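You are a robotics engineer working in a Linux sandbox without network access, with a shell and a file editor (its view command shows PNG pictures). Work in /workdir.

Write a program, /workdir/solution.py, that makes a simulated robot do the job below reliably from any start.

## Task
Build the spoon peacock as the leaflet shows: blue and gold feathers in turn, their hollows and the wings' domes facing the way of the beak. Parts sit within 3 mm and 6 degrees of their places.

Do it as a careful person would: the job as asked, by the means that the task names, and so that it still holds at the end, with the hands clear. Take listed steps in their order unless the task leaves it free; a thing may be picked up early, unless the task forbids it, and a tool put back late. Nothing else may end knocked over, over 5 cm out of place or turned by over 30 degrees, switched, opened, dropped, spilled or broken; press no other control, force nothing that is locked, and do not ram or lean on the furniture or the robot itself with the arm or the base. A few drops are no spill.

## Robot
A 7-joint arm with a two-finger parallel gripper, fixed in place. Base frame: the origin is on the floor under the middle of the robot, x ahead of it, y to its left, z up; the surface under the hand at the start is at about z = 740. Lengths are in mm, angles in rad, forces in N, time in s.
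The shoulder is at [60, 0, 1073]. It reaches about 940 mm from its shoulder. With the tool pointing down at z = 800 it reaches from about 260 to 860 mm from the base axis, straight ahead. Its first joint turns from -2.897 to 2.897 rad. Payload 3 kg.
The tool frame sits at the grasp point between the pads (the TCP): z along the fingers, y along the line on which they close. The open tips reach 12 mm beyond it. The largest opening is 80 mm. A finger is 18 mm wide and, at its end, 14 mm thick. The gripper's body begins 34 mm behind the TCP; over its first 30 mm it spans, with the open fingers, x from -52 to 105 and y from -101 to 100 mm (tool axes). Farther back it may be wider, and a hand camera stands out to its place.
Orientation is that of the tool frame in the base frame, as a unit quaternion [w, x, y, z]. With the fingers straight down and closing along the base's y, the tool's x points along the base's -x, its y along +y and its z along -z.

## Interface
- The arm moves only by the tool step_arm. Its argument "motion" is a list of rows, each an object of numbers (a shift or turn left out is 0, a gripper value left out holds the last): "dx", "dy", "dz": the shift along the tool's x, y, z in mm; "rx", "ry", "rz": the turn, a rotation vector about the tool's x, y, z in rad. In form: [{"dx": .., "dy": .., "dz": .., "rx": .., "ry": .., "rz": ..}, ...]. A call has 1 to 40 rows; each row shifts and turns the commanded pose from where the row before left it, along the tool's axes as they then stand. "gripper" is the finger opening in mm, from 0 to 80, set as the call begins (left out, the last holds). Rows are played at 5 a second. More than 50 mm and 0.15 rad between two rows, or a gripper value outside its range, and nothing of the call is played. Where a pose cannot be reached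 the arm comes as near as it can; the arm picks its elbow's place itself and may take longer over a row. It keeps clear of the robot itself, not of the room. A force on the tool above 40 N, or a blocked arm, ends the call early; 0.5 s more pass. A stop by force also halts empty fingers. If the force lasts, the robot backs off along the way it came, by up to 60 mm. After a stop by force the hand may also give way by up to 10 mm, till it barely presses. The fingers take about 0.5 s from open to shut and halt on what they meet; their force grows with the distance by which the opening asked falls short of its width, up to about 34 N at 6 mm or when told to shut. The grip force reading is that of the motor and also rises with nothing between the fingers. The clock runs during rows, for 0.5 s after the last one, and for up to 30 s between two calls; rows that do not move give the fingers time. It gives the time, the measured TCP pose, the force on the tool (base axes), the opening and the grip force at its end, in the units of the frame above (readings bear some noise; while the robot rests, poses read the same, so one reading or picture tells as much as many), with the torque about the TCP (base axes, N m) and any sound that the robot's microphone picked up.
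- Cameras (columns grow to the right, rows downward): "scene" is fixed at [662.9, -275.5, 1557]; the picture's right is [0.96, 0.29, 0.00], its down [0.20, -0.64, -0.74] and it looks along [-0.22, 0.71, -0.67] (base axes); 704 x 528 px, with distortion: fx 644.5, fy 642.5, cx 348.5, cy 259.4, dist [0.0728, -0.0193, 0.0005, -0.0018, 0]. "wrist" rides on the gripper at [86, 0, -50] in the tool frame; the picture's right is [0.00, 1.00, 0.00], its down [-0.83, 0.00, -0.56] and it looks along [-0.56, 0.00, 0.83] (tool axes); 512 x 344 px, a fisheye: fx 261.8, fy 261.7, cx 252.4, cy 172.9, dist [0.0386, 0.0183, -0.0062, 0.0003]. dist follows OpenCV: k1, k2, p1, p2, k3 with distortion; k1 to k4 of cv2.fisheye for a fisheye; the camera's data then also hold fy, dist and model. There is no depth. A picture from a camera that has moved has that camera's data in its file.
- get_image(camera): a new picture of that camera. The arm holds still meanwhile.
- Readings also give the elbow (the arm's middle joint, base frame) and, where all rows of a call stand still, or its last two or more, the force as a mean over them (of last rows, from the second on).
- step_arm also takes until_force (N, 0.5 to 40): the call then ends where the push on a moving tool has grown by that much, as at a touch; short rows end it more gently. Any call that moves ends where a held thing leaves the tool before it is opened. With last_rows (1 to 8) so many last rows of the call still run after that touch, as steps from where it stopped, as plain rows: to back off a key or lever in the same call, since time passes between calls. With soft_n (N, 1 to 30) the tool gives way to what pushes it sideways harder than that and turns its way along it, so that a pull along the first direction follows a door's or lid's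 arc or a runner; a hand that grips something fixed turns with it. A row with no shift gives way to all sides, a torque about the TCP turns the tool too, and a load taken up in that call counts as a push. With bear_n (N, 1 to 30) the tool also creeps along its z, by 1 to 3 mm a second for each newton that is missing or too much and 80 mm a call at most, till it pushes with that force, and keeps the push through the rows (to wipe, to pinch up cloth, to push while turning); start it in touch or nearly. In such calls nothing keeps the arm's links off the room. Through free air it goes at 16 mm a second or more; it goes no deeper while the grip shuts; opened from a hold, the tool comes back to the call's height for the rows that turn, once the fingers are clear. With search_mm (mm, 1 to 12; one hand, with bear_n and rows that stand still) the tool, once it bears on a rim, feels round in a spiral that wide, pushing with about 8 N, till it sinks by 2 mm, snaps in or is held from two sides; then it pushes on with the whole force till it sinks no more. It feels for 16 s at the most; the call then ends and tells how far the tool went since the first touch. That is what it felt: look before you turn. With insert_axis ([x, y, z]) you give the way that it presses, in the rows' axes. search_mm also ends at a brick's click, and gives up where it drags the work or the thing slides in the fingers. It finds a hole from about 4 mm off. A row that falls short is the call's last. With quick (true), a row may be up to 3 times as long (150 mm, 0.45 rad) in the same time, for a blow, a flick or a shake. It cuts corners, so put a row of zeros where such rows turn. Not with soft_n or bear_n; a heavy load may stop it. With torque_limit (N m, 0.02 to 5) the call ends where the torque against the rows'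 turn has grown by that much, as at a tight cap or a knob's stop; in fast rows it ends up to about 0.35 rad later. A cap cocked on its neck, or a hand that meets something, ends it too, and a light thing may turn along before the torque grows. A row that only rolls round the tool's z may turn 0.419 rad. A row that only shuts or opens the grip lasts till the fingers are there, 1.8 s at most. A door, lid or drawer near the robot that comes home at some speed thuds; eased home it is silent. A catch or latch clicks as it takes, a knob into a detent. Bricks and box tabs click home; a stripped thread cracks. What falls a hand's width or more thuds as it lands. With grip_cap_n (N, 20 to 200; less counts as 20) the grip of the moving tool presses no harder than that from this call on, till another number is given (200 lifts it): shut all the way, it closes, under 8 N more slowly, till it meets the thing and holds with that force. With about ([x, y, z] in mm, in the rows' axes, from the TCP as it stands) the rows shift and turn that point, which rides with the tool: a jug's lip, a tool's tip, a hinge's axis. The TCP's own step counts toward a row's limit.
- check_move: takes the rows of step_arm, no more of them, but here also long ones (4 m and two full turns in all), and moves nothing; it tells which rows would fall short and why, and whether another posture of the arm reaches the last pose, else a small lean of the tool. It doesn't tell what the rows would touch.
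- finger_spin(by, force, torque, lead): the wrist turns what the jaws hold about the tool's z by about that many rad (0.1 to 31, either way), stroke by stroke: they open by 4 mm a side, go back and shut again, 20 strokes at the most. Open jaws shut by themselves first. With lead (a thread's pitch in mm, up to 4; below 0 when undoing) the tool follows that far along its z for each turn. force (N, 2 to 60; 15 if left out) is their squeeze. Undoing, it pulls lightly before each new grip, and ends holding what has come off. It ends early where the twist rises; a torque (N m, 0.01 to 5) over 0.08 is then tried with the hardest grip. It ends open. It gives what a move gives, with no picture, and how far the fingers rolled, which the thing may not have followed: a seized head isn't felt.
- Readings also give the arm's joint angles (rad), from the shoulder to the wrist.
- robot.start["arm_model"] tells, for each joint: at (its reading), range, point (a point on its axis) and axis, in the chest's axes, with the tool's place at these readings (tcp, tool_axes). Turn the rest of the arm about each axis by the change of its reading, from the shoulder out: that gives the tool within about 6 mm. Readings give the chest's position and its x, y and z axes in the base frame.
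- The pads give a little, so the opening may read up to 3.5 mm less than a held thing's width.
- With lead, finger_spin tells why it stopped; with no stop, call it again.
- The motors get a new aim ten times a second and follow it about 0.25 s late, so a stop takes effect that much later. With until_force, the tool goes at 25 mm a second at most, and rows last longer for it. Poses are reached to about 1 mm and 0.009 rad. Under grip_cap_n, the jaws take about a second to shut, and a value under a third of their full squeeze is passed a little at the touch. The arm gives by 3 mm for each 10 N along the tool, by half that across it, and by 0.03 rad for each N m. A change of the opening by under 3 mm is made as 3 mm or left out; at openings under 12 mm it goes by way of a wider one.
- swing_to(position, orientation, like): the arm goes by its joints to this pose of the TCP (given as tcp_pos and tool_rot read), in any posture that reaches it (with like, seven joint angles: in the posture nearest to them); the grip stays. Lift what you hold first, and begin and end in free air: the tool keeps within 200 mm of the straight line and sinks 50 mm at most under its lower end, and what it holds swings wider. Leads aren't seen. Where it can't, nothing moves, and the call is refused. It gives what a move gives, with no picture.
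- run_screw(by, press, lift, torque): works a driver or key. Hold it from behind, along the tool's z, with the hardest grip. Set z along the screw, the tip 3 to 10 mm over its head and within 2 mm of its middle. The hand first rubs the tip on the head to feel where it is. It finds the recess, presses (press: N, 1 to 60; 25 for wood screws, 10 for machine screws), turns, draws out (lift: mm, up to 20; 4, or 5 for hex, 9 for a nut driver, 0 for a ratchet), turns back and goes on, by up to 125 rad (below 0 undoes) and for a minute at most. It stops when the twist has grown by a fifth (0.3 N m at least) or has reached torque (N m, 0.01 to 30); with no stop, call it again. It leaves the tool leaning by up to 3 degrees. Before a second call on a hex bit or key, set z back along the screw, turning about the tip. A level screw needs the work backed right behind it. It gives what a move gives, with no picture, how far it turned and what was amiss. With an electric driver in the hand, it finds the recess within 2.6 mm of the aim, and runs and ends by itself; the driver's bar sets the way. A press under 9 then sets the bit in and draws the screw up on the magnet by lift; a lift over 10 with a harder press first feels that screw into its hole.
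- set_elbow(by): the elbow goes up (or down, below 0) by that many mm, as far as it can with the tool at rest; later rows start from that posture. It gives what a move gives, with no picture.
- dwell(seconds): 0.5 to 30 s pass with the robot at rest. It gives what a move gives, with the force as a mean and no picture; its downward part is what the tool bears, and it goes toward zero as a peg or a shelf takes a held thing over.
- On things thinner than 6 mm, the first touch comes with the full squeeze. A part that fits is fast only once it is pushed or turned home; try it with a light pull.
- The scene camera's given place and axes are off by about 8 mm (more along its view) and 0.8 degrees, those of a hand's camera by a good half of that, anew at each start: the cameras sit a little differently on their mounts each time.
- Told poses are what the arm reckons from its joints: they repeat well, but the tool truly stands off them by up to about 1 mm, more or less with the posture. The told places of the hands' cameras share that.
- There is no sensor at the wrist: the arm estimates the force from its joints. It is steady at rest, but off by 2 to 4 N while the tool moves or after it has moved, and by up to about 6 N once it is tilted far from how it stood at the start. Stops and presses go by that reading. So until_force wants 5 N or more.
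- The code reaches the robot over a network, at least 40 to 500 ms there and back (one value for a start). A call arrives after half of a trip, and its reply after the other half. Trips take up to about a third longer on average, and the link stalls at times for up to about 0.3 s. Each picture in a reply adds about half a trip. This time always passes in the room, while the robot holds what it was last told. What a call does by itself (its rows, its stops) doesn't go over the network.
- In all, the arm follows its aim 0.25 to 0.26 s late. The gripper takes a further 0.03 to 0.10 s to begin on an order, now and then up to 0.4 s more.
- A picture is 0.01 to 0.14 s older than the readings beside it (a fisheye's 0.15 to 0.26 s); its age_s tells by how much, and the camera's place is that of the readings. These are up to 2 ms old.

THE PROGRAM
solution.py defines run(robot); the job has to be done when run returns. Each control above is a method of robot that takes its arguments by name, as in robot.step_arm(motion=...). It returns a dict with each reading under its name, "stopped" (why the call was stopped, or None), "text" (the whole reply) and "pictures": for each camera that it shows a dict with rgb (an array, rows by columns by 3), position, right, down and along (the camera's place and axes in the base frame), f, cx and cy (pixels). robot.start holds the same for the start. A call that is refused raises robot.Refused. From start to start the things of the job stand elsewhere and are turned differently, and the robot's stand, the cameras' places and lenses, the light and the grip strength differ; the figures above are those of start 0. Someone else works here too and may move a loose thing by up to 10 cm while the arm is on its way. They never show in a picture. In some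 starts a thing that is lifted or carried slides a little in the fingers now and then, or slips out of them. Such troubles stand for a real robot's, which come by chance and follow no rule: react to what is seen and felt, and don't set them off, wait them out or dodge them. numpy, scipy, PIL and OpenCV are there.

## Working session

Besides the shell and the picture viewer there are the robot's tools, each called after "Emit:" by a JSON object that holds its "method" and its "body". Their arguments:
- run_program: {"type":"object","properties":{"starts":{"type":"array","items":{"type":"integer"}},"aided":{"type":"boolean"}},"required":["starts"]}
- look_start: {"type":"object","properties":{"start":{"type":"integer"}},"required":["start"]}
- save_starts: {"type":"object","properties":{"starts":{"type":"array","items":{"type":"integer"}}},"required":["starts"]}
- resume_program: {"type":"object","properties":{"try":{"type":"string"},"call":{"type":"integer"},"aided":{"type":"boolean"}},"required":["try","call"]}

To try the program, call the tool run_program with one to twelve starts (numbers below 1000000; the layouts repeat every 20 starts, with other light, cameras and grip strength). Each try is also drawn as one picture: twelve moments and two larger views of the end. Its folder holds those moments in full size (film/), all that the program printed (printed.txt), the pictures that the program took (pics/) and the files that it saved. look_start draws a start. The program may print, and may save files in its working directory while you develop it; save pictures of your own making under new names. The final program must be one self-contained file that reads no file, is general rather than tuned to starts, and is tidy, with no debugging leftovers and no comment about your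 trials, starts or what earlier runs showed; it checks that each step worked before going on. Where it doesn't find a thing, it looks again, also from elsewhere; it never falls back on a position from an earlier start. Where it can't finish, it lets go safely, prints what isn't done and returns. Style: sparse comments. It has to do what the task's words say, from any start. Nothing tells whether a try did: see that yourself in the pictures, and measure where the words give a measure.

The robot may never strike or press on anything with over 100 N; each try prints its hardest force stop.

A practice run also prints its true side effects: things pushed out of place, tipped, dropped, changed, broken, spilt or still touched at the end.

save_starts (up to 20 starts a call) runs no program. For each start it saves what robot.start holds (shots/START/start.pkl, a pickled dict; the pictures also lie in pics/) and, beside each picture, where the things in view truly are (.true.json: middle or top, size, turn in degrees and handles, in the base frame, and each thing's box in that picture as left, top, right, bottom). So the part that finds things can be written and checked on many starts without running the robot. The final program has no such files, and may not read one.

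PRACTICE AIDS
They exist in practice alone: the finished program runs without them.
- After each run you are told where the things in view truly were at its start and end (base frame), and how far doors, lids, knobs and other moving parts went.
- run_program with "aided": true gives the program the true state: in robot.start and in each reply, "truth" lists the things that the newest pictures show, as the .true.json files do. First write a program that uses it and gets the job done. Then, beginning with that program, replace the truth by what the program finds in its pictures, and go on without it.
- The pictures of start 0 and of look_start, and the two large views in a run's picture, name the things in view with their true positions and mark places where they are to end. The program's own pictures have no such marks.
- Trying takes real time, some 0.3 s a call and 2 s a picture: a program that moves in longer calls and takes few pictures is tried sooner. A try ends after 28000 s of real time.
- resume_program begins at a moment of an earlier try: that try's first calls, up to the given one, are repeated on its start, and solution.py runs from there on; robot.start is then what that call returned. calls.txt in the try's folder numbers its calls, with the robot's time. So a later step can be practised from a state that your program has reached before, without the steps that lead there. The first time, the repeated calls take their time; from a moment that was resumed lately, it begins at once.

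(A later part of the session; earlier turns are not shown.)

```bash
cd /workdir && cat src/g_job.py && cat src/d_eye.py
```

```text
# ---------------------------------------------------------------- the job

TABLE = 740.0


class Job:
    def __init__(self, robot):
        shapes = make_shapes()
        self.room = Room(TABLE)
        self.arm = Arm(robot, self.room)
        self.eye = Eye(robot, self.arm, self.room)
        self.block, self.rack, self.plinth, self.leaflet = (
            Thing(name, shapes[name]) for name in ("block", "rack", "plinth", "leaflet"))
        self.parts = make_parts(shapes, self.block, self.rack, self.plinth)
        self.body, self.neck = self.parts[-5], self.parts[-2]
        self.stale, self.surveys, self.losses, self.site = True, 0, 0, None
        self.random = np.random.default_rng(0)
        camera = robot.start["pictures"]["scene"]
        ahead = camera["position"] + camera["along"] * (TABLE - camera["position"][2]) / camera["along"][2]
        self.finder = Finder(self.eye, 620 * unit(ahead[:2]))

    def group(self, thing):
        return [thing] + [p for p in self.parts if p is not thing and p.rides(thing)]

    def slack(self, thing, scale=1.0):
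        if thing is self.leaflet:
            return np.multiply((8, 3, 1, 0.5, 0.2, 1.2), scale), EYE
        if thing.parent is self.arm:
            return np.multiply((0.6, 0.5, 0.6, 1.2, 0.6, 0.7), scale), inv(thing.local)
        if isinstance(thing, Part) and thing.place and thing.place.depth < 2:
            return np.multiply((1.5, 1.5, 0.1, 0.1, 0.1, 0.1), scale), thing.pivot
        if isinstance(thing, Part) and thing.place:
            return np.multiply((0.25, 0.25, 0.3) + (thing.play,) * 3, scale), thing.pivot
        if isinstance(thing, Part):
            pivot = shift(*apply(thing.pose, thing.shape.middle)) @ rz(bearing(thing.pose[:, 2]))
            return np.multiply((1.5, 1.5, 0.2, 1.5, 0.25, 1.5), scale), inv(thing.pose) @ pivot
        return level(2 * scale, scale, 0.3)

    # ------------------------------------------------------------ looking

    def usable(self, poses, gap=25, spare=0.15):
        """Those of the poses that the arm reaches with room to spare."""
        arm = self.arm
        q, rooms = arm.chain.postures(np.array(poses))
        cloud, load = self.room.cloud(arm.carried()), arm.load()
        for pose, room, balls in zip(poses, rooms, arm.chain.balls(q)):
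            off_base = np.hypot(*apply(pose, (114, 0, -80))[:2]) > 200
            if off_base and room > spare and self.room.clearance([pose], arm.opening, cloud, balls[None], load)[0] > gap:
                yield pose

    def view(self, point, distance, yaw, lean):
        """The tool's pose for a look at the point; at yaw 0 the camera is on the robot's side."""
        tool = hand((0, 0, 0), bearing(point) + 180 + yaw, lean)
        camera = tool @ self.eye.mount
        return shift(*(point - camera[:3, 3] - distance * camera[:3, 2])) @ tool

    def look_at(self, point, distance, angles):
        changes = sorted(itertools.product((0, 0.5), (0, 40, 80, 140), (0, 15, -15, 30, -28)),
                         key=lambda change: np.abs(change) @ (6, 1 / 45, 1 / 15))
        pictures = []
        for yaw, lean in angles:
            poses = [self.view(point, distance + more, yaw - yaw * less, lean + back) for less, more, back in changes]
            with suppress(NoWay):
                self.arm.reach(itertools.islice(self.usable(poses), 0, 10, 3))
                pictures.append(self.eye.look())
        return pictures

    def sweep(self, rings):
        arm, pictures = self.arm, []
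        arm.go(raised(arm.aim, max(0, TABLE + 400 - arm.aim[2, 3])))
        way = np.sign(bearing(self.finder.centre) - bearing(arm.aim[:2, 3])) or 1
        for reach, lean, angles in rings:
            for angle in angles:
                arm.travel(rz(bearing(self.finder.centre) + way * angle) @ hand((reach, 0, TABLE + 400), 180, lean))
                pictures.append(self.eye.look())
            way = -way
        return pictures

    def choose(self, pictures, thing, candidates, scale=3):
        """Takes the candidate pose whose edges show best."""
        results = []
        for merit, thing.pose in candidates:
            if merit > 0.7 * candidates[0][0]:
                self.eye.fit(pictures, {thing: self.slack(thing, scale)})
                results.append((merit + np.mean([self.eye.score(pictures, [t]) for t in self.group(thing)]), thing.pose))
        thing.pose = max(results, key=lambda result: result[0])[1]

    def survey(self):
        """Finds the boards and the leaflet: anywhere at first, and later near where they were."""
        self.surveys += 1
        aside = (0, 8, -8)[self.surveys % 3 - 1]
        pictures = self.sweep(((520, -24, np.add((-45, -15, 15, 45), aside)), (700, -10, np.add((-32, 0, 32), aside))))
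        boards = [self.block, self.rack, self.plinth]
        if self.eye.doubt:
            self.room.things.clear()
            for k, board in enumerate(boards):
                self.room.things += self.group(board)
                self.choose(pictures, board, self.finder.boards(pictures, board, self.finder.centre, 720))
                self.eye.fit(pictures, {b: self.slack(b, 3) for b in boards[:k + 1]}, False, 1.0, 5)
            self.room.things.append(self.leaflet)
            self.choose(pictures, self.leaflet, self.finder.sheet(pictures), 2)
            self.calibrate()
        else:
            for thing in boards + [self.leaflet]:
                self.recover(pictures, thing)
        self.room.stakes += [corner for b in boards for corner in apply(b.pose, b.shape.corners[:8])]
        self.room.stakes += list(apply(self.leaflet.pose, [(-210, 0, 0), (210, 0, 0)]))
        return pictures

    def recover(self, pictures, thing):
        """Finds a board or the leaflet that may have been moved a little."""
        last, things = thing.pose, self.room.things
        self.room.things = [t for t in things if not t.rides(thing)]
        found = self.finder.sheet(pictures) if thing is self.leaflet else self.finder.boards(pictures, thing, last[:2, 3], 170)
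        self.room.things = things
        aligned = -0.3 if thing is self.plinth else 0.5  # The plinth can swing round in the fingers.
        poses = [pose for _, pose in found if np.linalg.norm((pose - last)[:2, 3]) < 170 and pose[:, 0] @ last[:, 0] > aligned]
        self.choose(pictures, thing, [(1, pose) for pose in [last] + poses])
        if self.eye.score(pictures, [thing]) < 0.25:
            thing.pose = last
            raise Moved(f"the {thing.name} was not found")

    def calibrate(self):
        """Finds how the camera sits on the hand, from close looks at the block and the plinth."""
        pictures, slacks = [], {}
        for board in (self.block, self.plinth):
            pictures += self.look_at(apply(board.pose, (0, 0, 45)), 215, ((-60, 0), (0, -30), (80, 0), (0, 10)))
            slacks[board] = self.slack(board, 2)
        self.eye.fit(pictures, slacks, False, 1.0, 10)
        slacks.update({p: self.slack(p) for p in self.parts if p.parent is self.block})
        if min(self.eye.fit(pictures, slacks, False, 1.0)[:2]) < 0.5:
            raise Moved("the boards are not where they seemed to be")
        self.eye.doubt = 0.0

    def refit(self, pictures, thing, scale=1.0, slacks=()):
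        """Fits a thing, and what bears it, where it was last seen."""
        stack = thing.stack()
        for part in stack[1:]:
            part.local = part.rest
        scores = self.eye.fit(pictures, {**{t: self.slack(t, scale) for t in stack}, **dict(slacks)})
        if max(scores[0] - 0.05, self.eye.score(pictures, stack)) < (0.25 if isinstance(stack[0], Part) else 0.35):
            raise self.lose(stack[0], "is not where it was")
        return scores[len(stack) - 1]

    def forget(self, thing):
        """Has a part, or else all the boards, looked for again."""
        if isinstance(thing, Part):
            self.room.things.remove(thing)
        else:
            self.stale = True

    def lose(self, thing, why):
        """Forgets where the thing is, and returns the trouble to raise."""
        self.forget(thing)
        return (Trouble if isinstance(thing, Part) else Moved)(f"the {thing.name} {why}")

    def study(self, thing):
        """Measures a standing thing and what it stands on, from two sides. Returns how well it showed."""
        middle = apply(thing.pose, (thing.shape.corners.min(0) + thing.shape.corners.max(0)) / 2)
        pictures = self.look_at(middle, 185, ((-40, 0), (40, 10)))
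        if thing.parent is None:
            return self.refit(pictures, thing, 1.5)
        places = [thing.place]
        if thing.fallen and thing.kind in ("feather", "wing"):
            edge_on = (bearing(thing.pose[:, 0]) - bearing(middle) + 90) % 180 - 90
            pictures += self.look_at(middle, 160, ((edge_on, 0), (edge_on - 180 * np.sign(edge_on), 0)))
            places.append(thing.place.turned(180))
        spread, pivot = self.slack(thing, 1.3)
        spread[2], results = min(2, thing.place.depth / 5), []
        for place, height in itertools.product(places, np.arange(0, thing.place.depth, 7)):
            thing.stand(place, shift(z=height))
            score = self.refit(pictures, thing, 1, {thing: (spread, pivot)})
            results.append((score - 0.06 * np.sign(height), place, thing.local))
        score, thing.place, thing.rest = max(results, key=lambda result: result[0])
        thing.local = thing.rest
        return score

    def find_standing(self, part, reach):
        """Looks whether the part stands in a place that is within reach of where it was last seen."""
        last = part.pose
        for place in [part.seat] + self.perches(part):
            offset = part.offset(place)
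            near = min(np.hypot(*offset[:2]), np.linalg.norm((last - place.pose)[:2, 3])) < reach
            if near and np.linalg.norm(offset[3:]) < 20 + reach:
                part.stand(place)
                self.room.things.append(part)
                if self.study(part) > 0.4:
                    return True
                self.room.things.remove(part)
                part.parent, part.local, part.place = None, last, None
        return False

    def find_lying(self, part, spot):
        """The best match for the part in close looks at a spot: its merit and pose.

        Where the blot that it makes does not tell how a bulky part lies, its edges are tried in every turn.
        """
        spot = np.r_[spot[:2], self.room.ground(spot[None])]
        pictures = self.look_at(spot, 200, ((0, -30), (65, -5), (-65, -5)))
        last, rests = part.pose, RESTS[part.kind]
        found = self.finder.strays(pictures, part, rests, spot, 75, 1.5) if len(pictures) > 1 else []
        if not found or found[0][0] <= 0:
            return 0.0, last
        found = [(merit, pose) for merit, pose in found if merit > 0.5 * found[0][0]]
        blots = {round(lowest(part.shape, pose)): (merit, pose) for merit, pose in found[::-1]}
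        guesses = found[:4 + 2 * len(rests)]
        guesses += [(merit, self.room.settled(part.shape, pose, 12 if part.kind == "body" else 36)) for merit, pose in guesses]
        guesses += [(found[0][0], last)] * int(np.linalg.norm(apply(last, part.shape.middle) - spot) < 50)
        results = self.match(pictures, part, guesses, (9, 9, 0, 0, 0, 3))
        for turns, slack in (([rz(yaw) @ rest for rest in rests for yaw in range(0, 360, 20)], (10, 10, 0, 0, 0, 8)),
                             (map(frame, Rotation.random(250, self.random).as_matrix()), (10, 10, 7, 10, 10, 10))):
            if part.kind in ("fan", "body") and max(merit for merit, _ in results) < SURE[part.kind]:
                guesses = [(merit, shift(*apply(pose, part.shape.middle)[:2] - apply(way, part.shape.middle)[:2],
                                         level - lowest(part.shape, way)) @ way)
                           for way in turns for level, (merit, pose) in blots.items()]
                results += self.match(pictures, part, guesses, slack)
        return max(results, key=lambda result: result[0])

    def match(self, pictures, part, guesses, slack):
        """Refines the best of the guesses (merit and pose) at how a part lies."""
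        for count in (24, 8):
            scores = []
            for k, (merit, part.pose) in enumerate(guesses):
                self.eye.search(pictures, part, slack, self.slack(part)[1])
                scores.append(self.eye.score(pictures, [part]) + merit / 2)
                guesses[k] = merit, part.pose
            guesses, slack = ranked(guesses, scores, count), np.maximum(slack, (0, 0, 3, 4, 1, 4)) * 0.7
        results = []
        for merit, part.pose in guesses:
            self.eye.fit(pictures, {part: self.slack(part, 3)})
            free, part.pose = part.pose, self.room.settled(part.shape, part.pose, 12)
            for propped in (0, 1, 3):
                part.pose = free if propped == 3 else part.pose
                spread, pivot = self.slack(part)
                score = self.eye.fit(pictures, {part: (spread + propped * np.array((0, 0, 1, 1.2, 1.2, 0)), pivot)})[0]
                results.append((score + merit / 2 - 0.02 * propped - self.doubt(pictures, part), part.pose))
        return results

    def doubt(self, pictures, part):
        """What speaks against a lying pose: it floats, it sinks in, its colour is off or one picture alone shows it."""
        points, (spot, channels) = apply(part.pose, part.shape.corners), TINTS.get(part.name, (None, None))
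        gap = (points[:, 2] - self.room.ground(points)).min()
        pale = spot is not None and self.eye.tint(pictures, apply(part.pose, spot), channels) < 0.45
        second = sorted(self.eye.score([picture], [part]) for picture in pictures)[-2]
        return 0.02 * max(gap - 1, 0) + 0.04 * max(-gap - 1, 0) + 0.3 * pale + max(0.25 - second, 0)

    def spots(self, part, pictures):
        """Spots that are worth a closer look: around where the part was last seen, or anywhere in the pictures."""
        def marked(pictures, centre, reach, count):
            for _, pose in self.finder.strays(pictures, part, RESTS[part.kind][:3], centre, reach, 2.5):
                spot = apply(pose, part.shape.middle)
                if count and all(np.linalg.norm((spot - other)[:2]) > 50 for other in part.searched):
                    count -= 1
                    part.searched.append(spot)
                    yield spot

        last = apply(part.pose, part.shape.middle)
        if TABLE < last[2] < TABLE + 60:
            yield last
        if pictures:
            yield from self.finder.specks(pictures) if part is self.neck else []
            yield from marked(pictures, np.r_[self.finder.centre, 0], 600, 6)
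        else:
            last[2] = TABLE
            yield from marked(self.look_at(last, 330, ((0, -30), (65, -10), (-65, -10))), last, 280, 5)

    def find(self, part, pictures):
        if self.find_standing(part, 25):
            return
        last, results, sure = part.pose, [(0.0, EYE)], SURE.get(part.kind, 0.8)
        for spot in self.spots(part, pictures):
            merit, part.pose = self.find_lying(part, spot)
            results.append((merit, part.pose))
            if 0.6 * sure < merit < sure:
                results.append(self.find_lying(part, apply(part.pose, part.shape.middle)))
            part.pose = last
            if max(merit, results[-1][0]) > sure:
                break
        merit, pose = max(results, key=lambda result: result[0])
        if merit > sure - 0.08 - 0.03 * self.losses:
            part.pose, part.fallen = pose, True
            part.lie(self.room)
            self.room.things.append(part)
        elif not (pictures and self.find_standing(part, 160)):
            self.losses += 1
            raise Moved(f"the {part.name} was not found")

    def take_stock(self):
        """Finds whatever is not known to be where it was."""
        pictures = self.survey() if self.stale else []
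        for part in self.parts:
            if part not in self.room.things:
                self.find(part, pictures)
                self.losses, part.searched = 0, []
        self.stale = False


# ---------------------------------------------------------------- eye

DIRECTIONS = 8


def edge_kernels():
    v, u = np.mgrid[-4:5, -4:5]
    for angle in np.arange(DIRECTIONS) * np.pi / DIRECTIONS:
        across, along = u * np.cos(angle) + v * np.sin(angle), v * np.cos(angle) - u * np.sin(angle)
        kernel = across * np.exp(-across ** 2 / 1.3 - along ** 2 / 6)
        yield (kernel / (kernel * across).sum()).astype(np.float32)


def sample(image, pixels, method=cv2.INTER_LINEAR):
    grid = pixels.reshape(len(pixels), -1, 2).astype(np.float32)
    return cv2.remap(image, grid, None, method).reshape(pixels.shape[:-1] + image.shape[2:])


class Picture:
    """A picture of the wrist camera, with the tool's pose and opening at the time."""

    def __init__(self, data, tool, opening):
        self.lens, self.tool, self.opening = data, tool, opening
        self.rgb = data["rgb"].astype(np.float32)
        self.size = np.array(self.rgb.shape[1::-1])
        smooth = cv2.GaussianBlur(self.rgb, (0, 0), 0.6)
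        self.gradient = cv2.Sobel(smooth, -1, 1, 0) / 8, cv2.Sobel(smooth, -1, 0, 1) / 8
        power = np.array([cv2.transform(cv2.filter2D(self.rgb, -1, k) ** 2, np.ones((1, 3))) for k in edge_kernels()])
        self.noise = np.sqrt(np.quantile(power[:, ::4, ::4], 0.35))
        crosswise = np.roll(power, DIRECTIONS // 2, 0)
        peak = np.array([cv2.dilate(layer, np.ones((3, 3))) for layer in power])
        self.edgeness = power / (peak + crosswise + (3 * self.noise + 1) ** 2)

    def project(self, points):
        """Pixels of points in the camera's frame."""
        lens, radius = self.lens, np.hypot(points[..., 0], points[..., 1]) + 1e-9
        theta = np.minimum(np.arctan2(radius, points[..., 2]), 1.5)
        scale = theta * np.polyval(np.r_[lens["dist"][::-1], 1], theta ** 2) / radius
        return points[..., :2] * scale[..., None] * (lens["f"], lens["fy"]) + (lens["cx"], lens["cy"])

    def inside(self, pixels):
        return ((pixels > 5) & (pixels < self.size - 6)).all(-1)

    def snap(self, pixels, normals, reach):
        """Offset along each normal to the nearest strong edge, and how far to trust it."""
        offsets = np.arange(-reach - 0.5, reach + 0.6, 0.5)
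        tangents = normals[:, ::-1] * (1, -1)
        grid = (pixels[:, None, None] + offsets[:, None, None] * normals[:, None, None]
                + np.array([-1.2, 0, 1.2])[:, None] * tangents[:, None, None])
        slope = sum(sample(g, grid, cv2.INTER_CUBIC).mean(2) * n[:, None, None] for g, n in zip(self.gradient, normals.T))
        slope = np.linalg.norm(slope, axis=2)
        a, b, c = slope[:, :-2], slope[:, 1:-1], slope[:, 2:]
        merit = ((b >= a) & (b > c)) * np.sqrt(b) * np.exp(-(offsets[1:-1] / reach) ** 2)
        best = np.arange(len(pixels)), merit.argmax(1)
        a, b, c = a[best], b[best], c[best]
        offset = offsets[1:-1][best[1]] + np.clip(0.25 * (a - c) / np.minimum(a - 2 * b + c, -1e-6), -0.5, 0.5)
        return offset, (merit[best] > 0) * b ** 4 / (b ** 4 + (3 * self.noise + 1) ** 4)


class Sighting:
    """The edge points of a thing that should show in a picture."""

    def __init__(self, eye, picture, thing, spacing=2.0):
        self.picture, self.thing = picture, thing
        pose, shape = eye.seen_pose(picture, thing), thing.shape
        shown = shape.outline(inv(pose)[:3, 3])
        points = apply(pose, shape.points[shown])
        pixels = picture.project(points)
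        along = picture.project(points + 0.1 * shape.tangents[shown] @ pose[:3, :3].T) - pixels
        length = 10 * np.linalg.norm(along, axis=1) * shape.lengths[shown] * picture.inside(pixels)
        count = np.diff(np.cumsum(length) // spacing, prepend=0)
        keep = np.flatnonzero(count)
        keep = keep[~eye.hidden(picture, points[keep], thing)]
        self.local, self.weights = shape.points[shown[keep]], np.minimum(count[keep], 3)
        self.normals = unit(along[keep, ::-1] * (1, -1))
        bulge = points[keep] + 0.1 * (shape.left + shape.right)[shown[keep]] @ pose[:3, :3].T
        self.outward = np.sign(((picture.project(bulge) - pixels[keep]) * self.normals).sum(1))
        self.direction = (np.arctan2(*self.normals.T[::-1]) / np.pi * DIRECTIONS).round().astype(int) % DIRECTIONS
        self.move(pose)

    def move(self, pose):
        self.points = apply(pose, self.local)
        self.pixels = self.picture.project(self.points)

    def jacobian(self, pivot):
        """Pixel motion for each unit of a twist in the pivot frame."""
        axes = pivot[:3, :3].T
        swing = np.radians(1) * np.cross(axes, (self.points - pivot[:3, 3])[:, None])
        motion = np.concatenate([np.broadcast_to(axes, swing.shape), swing], 1)
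        return (self.picture.project(self.points[:, None] + 0.01 * motion) - self.pixels[:, None]) / 0.01

    def support(self, pixels):
        u, v = np.moveaxis(np.clip(pixels + 0.5, 0, self.picture.size - 1).astype(int), -1, 0)
        return self.picture.edgeness[self.direction, v, u] @ self.weights


class Eye:
    """Fits the poses of things to the edges in pictures."""

    def __init__(self, robot, arm, room):
        self.robot, self.arm, self.room = robot, arm, room
        data = robot.start["pictures"]["wrist"]
        axes = Rotation.from_matrix(np.c_[data["right"], data["down"], data["along"]]).as_matrix()
        self.mount = inv(arm.pose) @ frame(axes, data["position"])
        self.doubt = 1.0
        self.finger = Shape([box(12, y, z) for y, z in
                             (((0.5, 18), (-9, 15)), ((3, 24), (-17, -8)), ((8, 31), (-36, -15)))], 3, 50)

    def look(self):
        return Picture(self.robot.get_image(camera="wrist")["pictures"]["wrist"], self.arm.pose, self.arm.opening)

    def seen_pose(self, picture, thing):
        """Pose of a thing in the frame of the camera when it took the picture."""
        return inv((self.arm.pose if thing.rides(self.arm) else picture.tool) @ self.mount) @ thing.pose

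    def screens(self, picture, things):
        fingers = [(self.finger, inv(self.mount) @ rz(a) @ shift(y=picture.opening / 2)) for a in (0, 180)]
        return fingers + [(t.shape, self.seen_pose(picture, t)) for t in things]

    def hidden(self, picture, points, but=None):
        hidden = np.zeros(len(points), bool)
        for shape, pose in self.screens(picture, [t for t in self.room.things if t is not but]):
            hidden |= shape.hides(apply(inv(pose), points), inv(pose)[:3, 3])
        return hidden

    def cover(self, picture, things):
        """Mask of the pixels that the things and the fingers take up."""
        mask = np.zeros(picture.rgb.shape[:2], np.uint8)
        for shape, pose in self.screens(picture, things):
            points = apply(pose, shape.points)
            for index in range(len(shape.faces)):
                ahead = points[(shape.owner == index) & (points[:, 2] > 0)]
                if len(ahead):
                    cv2.fillConvexPoly(mask, cv2.convexHull(picture.project(ahead).round().astype(np.int32)), 1)
        return cv2.dilate(mask, np.ones((5, 5)))

    def score(self, pictures, things):
        """The share of the expected edges that the pictures show."""
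        sightings = [Sighting(self, p, t) for p in pictures for t in things]
        return sum(s.support(s.pixels) for s in sightings) / (sum(s.weights.sum() for s in sightings) + 10)

    def tint(self, pictures, point, channels):
        """How strongly the pictures show a colour at the point."""
        around = np.mgrid[-1:2, -1:2].reshape(2, -1).T
        tints = [np.log(sample(p.rgb, p.project(apply(inv(p.tool @ self.mount), point)) + around) + 8) @ channels
                 for p in pictures]
        return np.quantile(tints, 0.7)

    def search(self, pictures, thing, slack, pivot=EYE):
        """Tries many poses within the slack (a twist's spread about the pivot) and takes the best."""
        sightings = [Sighting(self, p, thing, 3.0) for p in pictures]
        total = sum(s.weights.sum() for s in sightings) + 10
        jacobians = [s.jacobian(self.seen_pose(s.picture, thing) @ pivot) * np.array(slack)[:, None] for s in sightings]
        random, elite = np.random.default_rng(0), np.zeros((1, 6))
        for count, spread in ((2500, 1.0), (1200, 0.4), (800, 0.2), (500, 0.1), (400, 0.04)):
            tries = elite[random.integers(len(elite), size=count)] + spread * random.normal(size=(count, 6))
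            tries = np.vstack([elite, tries * np.sign(slack)])
            merit = sum(s.support(s.pixels + np.tensordot(tries, j, (1, 1))) for s, j in zip(sightings, jacobians))
            elite = tries[np.argsort(0.006 * (tries ** 2).sum(1) - merit / total)[:count // 60]]
        thing.local = thing.local @ pivot @ twist(elite[0] * slack) @ inv(pivot)

    def fit(self, pictures, slacks, search=True, mount_slack=0.0, reach=2.5):
        """Fits things, each within its (slack, pivot); with mount_slack also the camera's mount.

        Blur makes outlines swell or shrink. For a held thing that is fitted too, lest it be taken for distance.
        """
        things = list(slacks)
        before = [t.local @ slacks[t][1] for t in things] + [self.mount] + [p.tool @ self.mount for p in pictures]
        if search:
            for thing in things:
                self.search(pictures, thing, *slacks[thing])
        spread = np.concatenate([slacks[t][0] for t in things] + [np.repeat([4, 0.5], 3) * mount_slack]
                                + [np.repeat([0.15, 0.06], 3)] * len(pictures) + [[0.6]])
        stiffness = 1 / np.maximum(spread, 1e-4) ** 2
        wobble = np.zeros((len(pictures), 6))
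        for reach in np.geomspace(reach, 1.5, 4 if reach < 3 else 7):
            now = [t.local @ slacks[t][1] for t in things] + [self.mount]
            drift = np.concatenate([untwist(inv(a) @ b) for a, b in zip(before, now)] + list(wobble) + [[0]])
            rows, offsets, trusts = [np.zeros((0, len(spread)))], [[]], [[]]
            for (k, picture), thing in itertools.product(enumerate(pictures), things):
                s = Sighting(self, picture, thing)
                if not len(s.pixels):
                    continue
                fixed = not thing.rides(self.arm)
                s.move(twist(-wobble[k] * fixed) @ self.seen_pose(picture, thing))
                columns = np.zeros((len(s.pixels), len(before), 6, 2))
                for i, other in enumerate(things):
                    if thing.rides(other):
                        columns[:, i] = s.jacobian(self.seen_pose(picture, other) @ slacks[other][1])
                columns[:, len(things)] = -s.jacobian(EYE)
                columns[:, len(things) + 1 + k] = columns[:, len(things)] * fixed
                offset, trust = picture.snap(s.pixels, s.normals, reach)
                columns = (columns * s.normals[:, None, None]).sum(3).reshape(len(offset), -1)
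                rows.append(np.c_[columns, s.outward * (not fixed)])
                offsets.append(offset)
                trusts.append(trust * s.weights)
            rows, offsets, trusts = map(np.concatenate, (rows, offsets, trusts))
            step = np.zeros(len(spread))
            for _ in range(4):
                weighted = rows.T * trusts / (1 + ((offsets - rows @ step) / (0.5 * reach)) ** 2) ** 2
                step = np.linalg.solve(weighted @ rows + np.diag(stiffness), weighted @ offsets - stiffness * drift)
            step = step[:-1].reshape(-1, 6)
            for thing, x in zip(things, step):
                thing.local = thing.local @ slacks[thing][1] @ twist(x) @ inv(slacks[thing][1])
            self.mount = self.mount @ twist(step[len(things)])
            wobble += step[len(things) + 1:]
        return [self.score(pictures, [t]) for t in things]
```

```bash
cd /workdir && cat src/c_arm.py && cat dev/t72.py && cat dev/all.sh
```

```text
# ---------------------------------------------------------------- arm

BOARDS = ("block", "rack", "plinth")
SHUT = 0.3


def hand_boxes(opening):
    """Lower and upper corners of boxes round the hand, in the tool frame."""
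    h = opening / 2
    boxes = [((-20, -103, -64), (20, 103, -34)), ((-31, -104, -122), (31, 104, -64)),
             ((-53, -18, -81), (-20, 18, -41)), ((75, -16, -84), (114, 16, -41)), ((20, -8, -104), (90, 8, -62)),
             ((-47, -92, -160), (47, 47, -105))]
    for near, far, low, high in ((h, h + 14.5, -8, 12), (h + 4, h + 20, -15, -8), (h + 10, h + 27, -34, -15)):
        boxes += [((-9.5, near, low), (9.5, far, high)), ((-9.5, -far, low), (9.5, -near, high))]
    return np.array(boxes, float)


class Chain:
    """Kinematics of the arm, for many postures at once."""

    def __init__(self, start):
        model, chest = start["arm_model"], np.array(start["chest position"])
        self.zero = np.array(model["at"])
        self.low, self.high = np.array(model["range"]).T
        self.points, self.axes = np.array(model["point"]) + chest, unit(model["axis"])
        axes = Rotation.from_matrix(np.array(model["tool_axes"]).T).as_matrix()
        self.tool = frame(axes, np.array(model["tcp"]) + chest)

    def forward(self, q):
        pose = np.tile(EYE, (len(q), 1, 1))
        axes, points = [], []
        for angle, axis, point in zip((q - self.zero).T, self.axes, self.points):
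            axes.append(pose[:, :3, :3] @ axis)
            points.append(pose[:, :3, :3] @ point + pose[:, :3, 3])
            cross = np.cross(np.eye(3), axis)
            step = np.tile(EYE, (len(q), 1, 1))
            step[:, :3, :3] += np.sin(angle)[:, None, None] * cross + (1 - np.cos(angle))[:, None, None] * cross @ cross
            step[:, :3, 3] = point - step[:, :3, :3] @ point
            pose = pose @ step
        return pose @ self.tool, np.stack(axes, 1), np.stack(points, 1)

    def balls(self, q):
        """Centres and radii of balls round the forearm and the wrist."""
        pose, axes, points = self.forward(q)
        centres = [points[:, 5] + side * axes[:, 5] - back * axes[:, 4]
                   for side, back in ((0, 0), (80, 0), (95, 80), (65, 160), (0, 220), (0, 300))]
        centres += [pose[:, :3, 3] - back * pose[:, :3, 2] for back in (185, 235)]
        return np.dstack([np.stack(centres, 1), np.tile((62, 60, 48, 55, 68, 70, 62, 60), (len(q), 1))])

    def step(self, q, goals, wish):
        """The least step of the joints toward the goals, and how far off these were."""
        pose, axes, points = self.forward(q)
        error = np.c_[(goals - pose)[:, :3, 3] / 300, rotvec(goals[:, :3, :3] @ pose[:, :3, :3].transpose(0, 2, 1))]
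        jac = np.concatenate([np.cross(axes, pose[:, None, :3, 3] - points) / 300, axes], 2)
        inverse = jac @ np.linalg.inv(jac.transpose(0, 2, 1) @ jac + 1e-3 * np.eye(6))
        step = wish + (inverse @ (error[..., None] - jac.transpose(0, 2, 1) @ wish[..., None]))[..., 0]
        step /= np.maximum(1, np.abs(step).max(1, keepdims=True) / 0.4)
        return np.clip(q + step, self.low, self.high), np.linalg.norm(error, axis=1)

    def strain(self, q):
        return (2 * q - self.low - self.high) / (self.high - self.low)

    def room(self, q):
        return np.minimum(np.minimum(q - self.low, self.high - q).min(1), q[:, 3] - 0.5)

    def solve(self, goals, seeds):
        """Elbow-up postures near the seeds, and how much room each leaves (below 0: out of reach)."""
        q = np.array(np.broadcast_to(seeds, (len(goals), 7)))
        for iteration in range(30):
            q, error = self.step(q, goals, -(self.strain(q) ** 9 + 0.5 * q * np.eye(7)[2]) * (iteration < 24))
        room = np.min([self.room(q), 2 * np.hypot(q[:, 5], q[:, 4] / 8), 1.4 - np.abs(q[:, 2])], axis=0)
        return q, np.where(error < 0.004, room, -1)

    def follow(self, q, poses):
        """The postures that the arm takes along closely spaced poses; None if it would fall short."""
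        postures = [np.array([q])]
        for pose in poses:
            q, error = self.step(postures[-1], pose[None], -0.4 * self.strain(postures[-1]) ** 31)
            if error[0] > 0.2:
                return None
            postures.append(q)
        return np.vstack(postures[1:])

    def postures(self, goals):
        """The roomiest posture for each goal."""
        goals = np.tile(goals, (2, 1, 1))
        azimuth = np.arctan2(goals[:, 1, 3], goals[:, 0, 3] - self.points[0, 0])
        roll = (azimuth + np.pi - np.arctan2(goals[:, 1, 0], goals[:, 0, 0])) % (2 * np.pi)
        seeds = np.tile([0, 0.2, 0, 2.0, 0, 0.9, 0], (len(goals), 1))
        seeds[:, 0], seeds[:, 6] = azimuth, roll - np.repeat([0, 2 * np.pi], len(goals) // 2)
        q, room = self.solve(goals, np.clip(seeds, self.low, self.high))
        q, room = q.reshape(2, -1, 7), room.reshape(2, -1)
        best = (np.minimum(room, 0.6) - 0.2 * np.abs(q[..., 2]) * (room > 0)).argmax(0), np.arange(room.shape[1])
        return q[best], room[best]


class Room:
    """What stands on the table."""

    def __init__(self, table):
        self.table, self.things, self.stakes = table, [], []

    def cloud(self, skip=()):
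        clouds = [apply(t.pose, t.shape.skin) for t in self.things if t not in skip]
        return np.vstack(clouds + [np.zeros((1, 3))])

    def outside(self, spots):
        """How far the spots are outside of the stretch of table on which the boards and the leaflet have stood."""
        planes = ConvexHull(np.array(self.stakes)[:, :2]).equations
        return (spots[..., :2] @ planes[:, :2].T + planes[:, 2]).max(-1)

    def ground(self, points):
        """Height of the table or the board under each point."""
        heights = np.full(points.shape[:-1], self.table)
        for board in self.things:
            if board.name in BOARDS:
                size = board.shape.corners[:8].max(0)
                heights[(np.abs(apply(inv(board.pose), points)[..., :2]) < size[:2]).all(-1)] = self.table + size[2]
        return heights

    def settled(self, shape, pose, reach=24):
        """The pose after it has tipped and sunk until its middle lies lowest."""
        tilts = np.radians(np.mgrid[-1:1.01:0.08, -1:1.01:0.08, :1].reshape(3, -1).T * reach)
        for tilts in (tilts, tilts / 10):
            middle = apply(pose, shape.middle)
            points = (apply(pose, np.vstack([shape.corners, shape.skin[::3]])) - middle) @ Rotation.from_rotvec(-tilts).as_matrix() + middle
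            lifts = (self.ground(points) - points[..., 2]).max(1)
            best = (lifts + 20 * (tilts ** 2).sum(1)).argmin()
            pose = shift(*middle + (0, 0, lifts[best])) @ turn(tilts[best]) @ shift(*-middle) @ pose
        return pose

    def clearance(self, poses, opening, cloud, balls=None, load=()):
        """Per pose, the least gap from the hand, the forearm and the load to the cloud and the table."""
        boxes = np.array([*hand_boxes(opening), *load])
        middle, half = boxes.mean(1), (boxes[:, 1] - boxes[:, 0]) / 2
        cloud, gaps = np.ascontiguousarray(cloud.T), []

        def within(points, low, high):
            return points[:, ((points > low[:, None]) & (points < high[:, None])).all(0)]

        for k, pose in enumerate(poses):
            gap = (apply(pose, middle)[:, 2] - half @ np.abs(pose[2, :3])).min() - self.table
            near = within(pose[:3, :3].T @ (cloud - pose[:3, 3:]), boxes.min((0, 1)) - 30, boxes.max((0, 1)) + 30)
            squares = sum(np.maximum(np.abs(near[i] - middle[:, i, None]) - half[:, i, None], 0) ** 2 for i in range(3))
            gap = min(gap, np.sqrt(squares.min(initial=900)))
            if balls is not None:
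                centres, radii = balls[k, :, :3], balls[k, :, 3]
                near = within(cloud, centres.min(0) - 100, centres.max(0) + 100)
                reach = np.sqrt(sum((near[i] - centres[:, i, None]) ** 2 for i in range(3)).min(1, initial=1e4))
                gap = min(gap, (np.minimum(reach, centres[:, 2] - self.table) - radii).min())
            gaps.append(gap)
        return np.array(gaps)


class Router:
    """Finds a clear way for the arm: out into the open at both ends, and across by the joints."""

    def __init__(self, arm, goal):
        self.chain, self.room, self.opening = arm.chain, arm.room, arm.opening
        self.cloud, self.load = arm.room.cloud(arm.carried()), arm.load()
        (q_goal,), (spare,) = self.chain.postures([goal])
        if spare < 0.02:
            raise NoWay("a pose is out of reach")
        self.ends, self.postures = np.array([arm.aim, goal]), np.array([arm.reading["joint angles"], q_goal])
        self.gaps = self.clearance(self.ends, self.postures).clip(None, 22)
        self.spare = min(0.1, self.chain.room(self.postures).min() - 0.04)
        self.random, self.care = np.random.default_rng(int(10 * arm.reading["time"])), 1.0

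    def clearance(self, poses, q):
        return self.room.clearance(poses, self.opening, self.cloud, self.chain.balls(q), self.load)

    def clear(self, poses, q):
        """Whether the gaps are wide enough: they have to grow with the distance from the ends."""
        if q is None or self.chain.room(q).min() < min(self.spare, self.spare * self.care):
            return False
        away = np.linalg.norm((poses[:, None] - self.ends)[:, :, :2] * (100, 100, 100, 1), axis=(2, 3))
        wanted = (self.gaps - 0.3 * np.abs(self.gaps) - 0.3 + 0.15 * away).min(1).clip(None, 25)
        wanted = np.minimum(wanted, self.care * wanted)
        return all((self.clearance(poses[k::4], q[k::4]) >= wanted[k::4]).all() for k in range(min(4, len(q))))

    def leave(self, way, q, tidy):
        """Adds a step toward the open to the way; returns the posture there."""
        last = way[-1]
        inward = np.clip(560 - np.hypot(*last[:2, 3]), -40, 40) * unit(last[:3, 3] * (1, 1, 0))
        steps = [shift(*inward) @ raised(last, 35), raised(last, 40), last @ shift(z=-40)] * tidy
        steps += [shift(*inward / 4) @ raised(last, 15) @ twist(self.random.normal(size=6) * np.repeat([28, 7], 3))
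                  for _ in range(10)]
        for step in steps:
            poses = np.array(line(last, step, 10, 3))
            postures = self.chain.follow(q, poses)
            if self.clear(poses, postures):
                way.append(step)
                return postures[-1]
        return q

    def find(self):
        """The poses of the way, closely spaced."""
        for attempt, self.care in enumerate((1, 1, 0.6, 0.6, 0.6, 0.3, 0.3, 0.3, 0.3, 0.3)):
            ways, tips = [[end] for end in self.ends], self.postures.copy()
            for count in range(12):
                heights = [way[-1][2, 3] for way in ways]
                n = int(np.abs(tips[1] - tips[0]).max() / 0.03) + 2
                across = self.chain.forward(np.linspace(*tips, n))[0]
                across[:, 2, 3] = np.maximum(across[:, 2, 3], np.linspace(*heights, n))
                out, back = ([pose for a, b in zip(way, way[1:]) for pose in line(a, b, 10, 3)]
                             for way in (ways[0], ways[1][::-1]))
                poses = np.array([*across[1:-1], ways[1][-1], *back])
                if self.clear(poses, self.chain.follow(tips[0], poses)):
                    return out + list(poses)
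                for side in (0, 1):
                    if heights[side] < min(heights) + 20 + 15 * count:
                        tips[side] = self.leave(ways[side], tips[side], count >= attempt % 4)
        raise NoWay("no clear way was found")


class Arm:
    """Moves the tool, and keeps track of the commanded pose."""

    def __init__(self, robot, room):
        self.robot, self.room, self.chain = robot, room, Chain(robot.start)
        self.reading = robot.start
        self.aim = self.pose
        self.held, self.width = None, 0.0

    @property
    def pose(self):
        w, x, y, z = self.reading["tool_rot"]
        return frame(Rotation.from_quat([x, y, z, w]).as_matrix(), self.reading["tcp_pos"])

    @property
    def opening(self):
        return self.reading["opening"]

    @property
    def force(self):
        return np.array(self.reading["force"])

    def play(self, poses, **options):
        """Goes through the poses, a row each. Returns whether the last one was reached."""
        for first in range(0, len(poses), 40):
            rows = []
            for pose in poses[first:first + 40]:
                step = inv(self.aim) @ pose
                row = np.r_[step[:3, 3].round(1), rotvec(step).round(3)]
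                rows.append(dict(zip(("dx", "dy", "dz", "rx", "ry", "rz"), row.tolist())))
                self.aim = self.aim @ shift(*row[:3]) @ turn(row[3:])
            self.reading = self.robot.step_arm(motion=rows, **options)
            short = self.reading["stopped"] or "out of reach" in self.reading["text"]
            if short:
                self.aim = self.pose
            if self.held is not None and self.opening < max(SHUT, self.width - 4):
                thing, self.width = self.held, self.opening
                if self.opening >= SHUT:
                    raise Slipped(thing, "has turned in the fingers")
                self.held = None
                thing.rest_on(None)
                raise Slipped(thing, "slipped out of the fingers")
            if short:
                return False
        return True

    def go(self, *goals, step=30, angle=6, **options):
        """Straight lines, with a rest at each goal."""
        poses, last = [], self.aim
        for goal in goals:
            poses += line(last, goal, step, angle) + [goal]
            last = goal
        return self.play(poses, **options)

    def grip(self, opening):
        self.play([self.aim] * 3, gripper=float(opening))
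        return self.opening

    def seize(self, thing, width):
        if self.grip(0) < SHUT or abs(self.opening - width + 0.5) > (3.0 if width < 10 else 3.5):
            return False
        self.held, self.width = thing, self.opening
        thing.rest_on(self)
        return True

    def release(self, opening, parent):
        if self.held is not None:
            self.held.rest_on(parent)
        self.held = None
        self.grip(opening)

    def creep(self, goals, point=(0, 0, 0), tolerance=0.45):
        """Goes from goal to goal, and corrects the aim until a point on the tool is on their line."""
        lag, way = np.zeros(3), unit((goals[-1] - goals[0])[:3, 3])
        for k, goal in enumerate(goals + goals[-1:] * 4, 1):
            if not self.go(shift(*lag) @ goal, step=3, until_force=10):
                return False
            error = apply(goal, point) - apply(self.pose, point)
            if k >= len(goals) and np.linalg.norm(error - 0.6 * way * (way @ error)) < tolerance:
                break
            lag = np.clip(lag + 0.5 * error, -3, 3)
        return True

    def carried(self):
        return [t for t in self.room.things if self.held is not None and t.rides(self.held)]

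    def load(self):
        """Boxes round what the hand carries, in the tool's frame."""
        chunks = [apply(inv(self.pose) @ t.pose, chunk) for t in self.carried()
                  for chunk in np.array_split(t.shape.skin[np.argsort(t.shape.skin[:, 2])], 5)]
        return [(chunk.min(0), chunk.max(0)) for chunk in chunks]

    def lift_elbow(self):
        now = np.array([self.reading["joint angles"]])
        q, spare = self.chain.solve(self.pose[None], now)
        elbows = self.chain.forward(np.vstack([now, q]))[2][:, 3, 2]
        if spare[0] > 0.05 and elbows[1] > elbows[0] + 15:
            q = self.chain.step(np.linspace(now[0], q[0], 12), np.array([self.pose] * 12), np.zeros((12, 7)))[0]
            gaps = self.room.clearance([self.pose] * 12, self.opening, self.room.cloud(self.carried()), self.chain.balls(q))
            if gaps.min() >= min(gaps[0], 20):
                self.reading = self.robot.set_elbow(by=200)

    def travel(self, goal):
        """Takes a clear way to the goal, in long rows and with a rest at each corner."""
        step, angle = (45, 8) if self.held is None else (32, 6)
        for _ in range(3):
            way, poses = [self.aim] + Router(self, goal).find(), [self.aim]
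            moves = unit(np.diff(np.array(way) * (100, 100, 100, 1), axis=0).reshape(-1, 16))
            for pose, after, bend in zip(way[1:], way[2:], (moves[1:] * moves[:-1]).sum(1) < 0.85):
                if bend or len(line(poses[-1], after, step, angle)) > 1:
                    poses += line(poses[-1], pose, step, angle) + [pose] * int(bend)
            if self.play(poses[1:] + line(poses[-1], goal, step, angle) + [goal]):
                self.lift_elbow()
                self.aim = self.aim @ twist(untwist(inv(self.aim) @ self.pose) * np.repeat([0.5, 0.3], 3))
                return
            if self.reading["stopped"]:
                raise Moved("the arm was stopped on its way")
        raise NoWay("the arm does not get to its goal")

    def reach(self, goals):
        """Travels to the first of the goals to which there is a way. Returns which that is."""
        for index, goal in enumerate(goals):
            with suppress(NoWay):
                self.travel(goal)
                return index
        raise NoWay("no clear way was found")
from shots import *
import sys
np.set_printoptions(precision=2,suppress=True,linewidth=200)
r=Run('031_start116'); L=open(glob.glob('/workdir/runs/031_start116')[0]+'/log.txt').read()
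import re
poses=[np.array(re.sub(r'(?<=\d)-',' -',m).split(),float) for m in re.findall(r'\d    \[([^\]]*)\] truth [^\n]*\n[^\n]*plan wing[^\n]*\n[^\n]*grip none',L)]
ks=[int(m) for m in re.findall(r'lying (\d+) [^\n]*\n[^\n]*\n[^\n]*plan wing[^\n]*\n[^\n]*grip none',L)]
ims=[]
for k,x in list(zip(ks,poses[-len(ks):])):
    j=restore(r,k); p=[q for q in j.parts if q.kind=='wing' and q not in j.room.things][0]; p.parent=None; p.local=twist(x); p.lie(j.room); j.room.things.append(p)
    here=j.rate_at(p); print(k,x[:3],len(p.grips),here[4:],[ (round(g.pose[2,3]),g.low) for g in p.grips[4:]][:3])
    if k in (171,174,250): ims.append(plan_view(j,scale=.7))
h=max(i.shape[0] for i in ims); cv2.imwrite('../v/a.png',np.hstack([cv2.copyMakeBorder(i,0,h-i.shape[0],0,5,0) for i in ims]))
for k,x in list(zip(ks,poses[-len(ks):])):
    if k not in (171,247,290): continue
    j=restore(r,k); p=[q for q in j.parts if q.kind=='wing' and q not in j.room.things][0]; p.parent=None; p.local=twist(x); p.lie(j.room); j.room.things.append(p)
    here=j.rate_at(p); direct=j.rate_at(p,p.seat); per=np.max([j.rate_at(p,pl) for pl in j.perches(p)],axis=0); B=j.beds(p); bed=np.max([j.rate_at(p,pl) for pl in B],axis=0)
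    print(k,len(B),p.seat.local[:3,3])
    for i,g in enumerate(p.grips): print(' ',i,g.pose[:3,3],round(g.width,1),'down',g.pose[:3,2],'cam',g.pose[:3,0],'sight',unit(apply(inv(g.pose@j.eye.mount),p.tip))[1].round(2),np.array([here[i],direct[i],per[i],bed[i]]))
cd /workdir; python build.py; cd dev; export OMP_NUM_THREADS=1 OPENBLAS_NUM_THREADS=1
(timeout 560 python $1 0 2 4 6 8 10 12 14 16 18 >a.txt 2>&1 & timeout 560 python $1 1 3 5 7 9 11 13 15 17 19 > b.txt 2>&1; wait); cat a.txt b.txt
```

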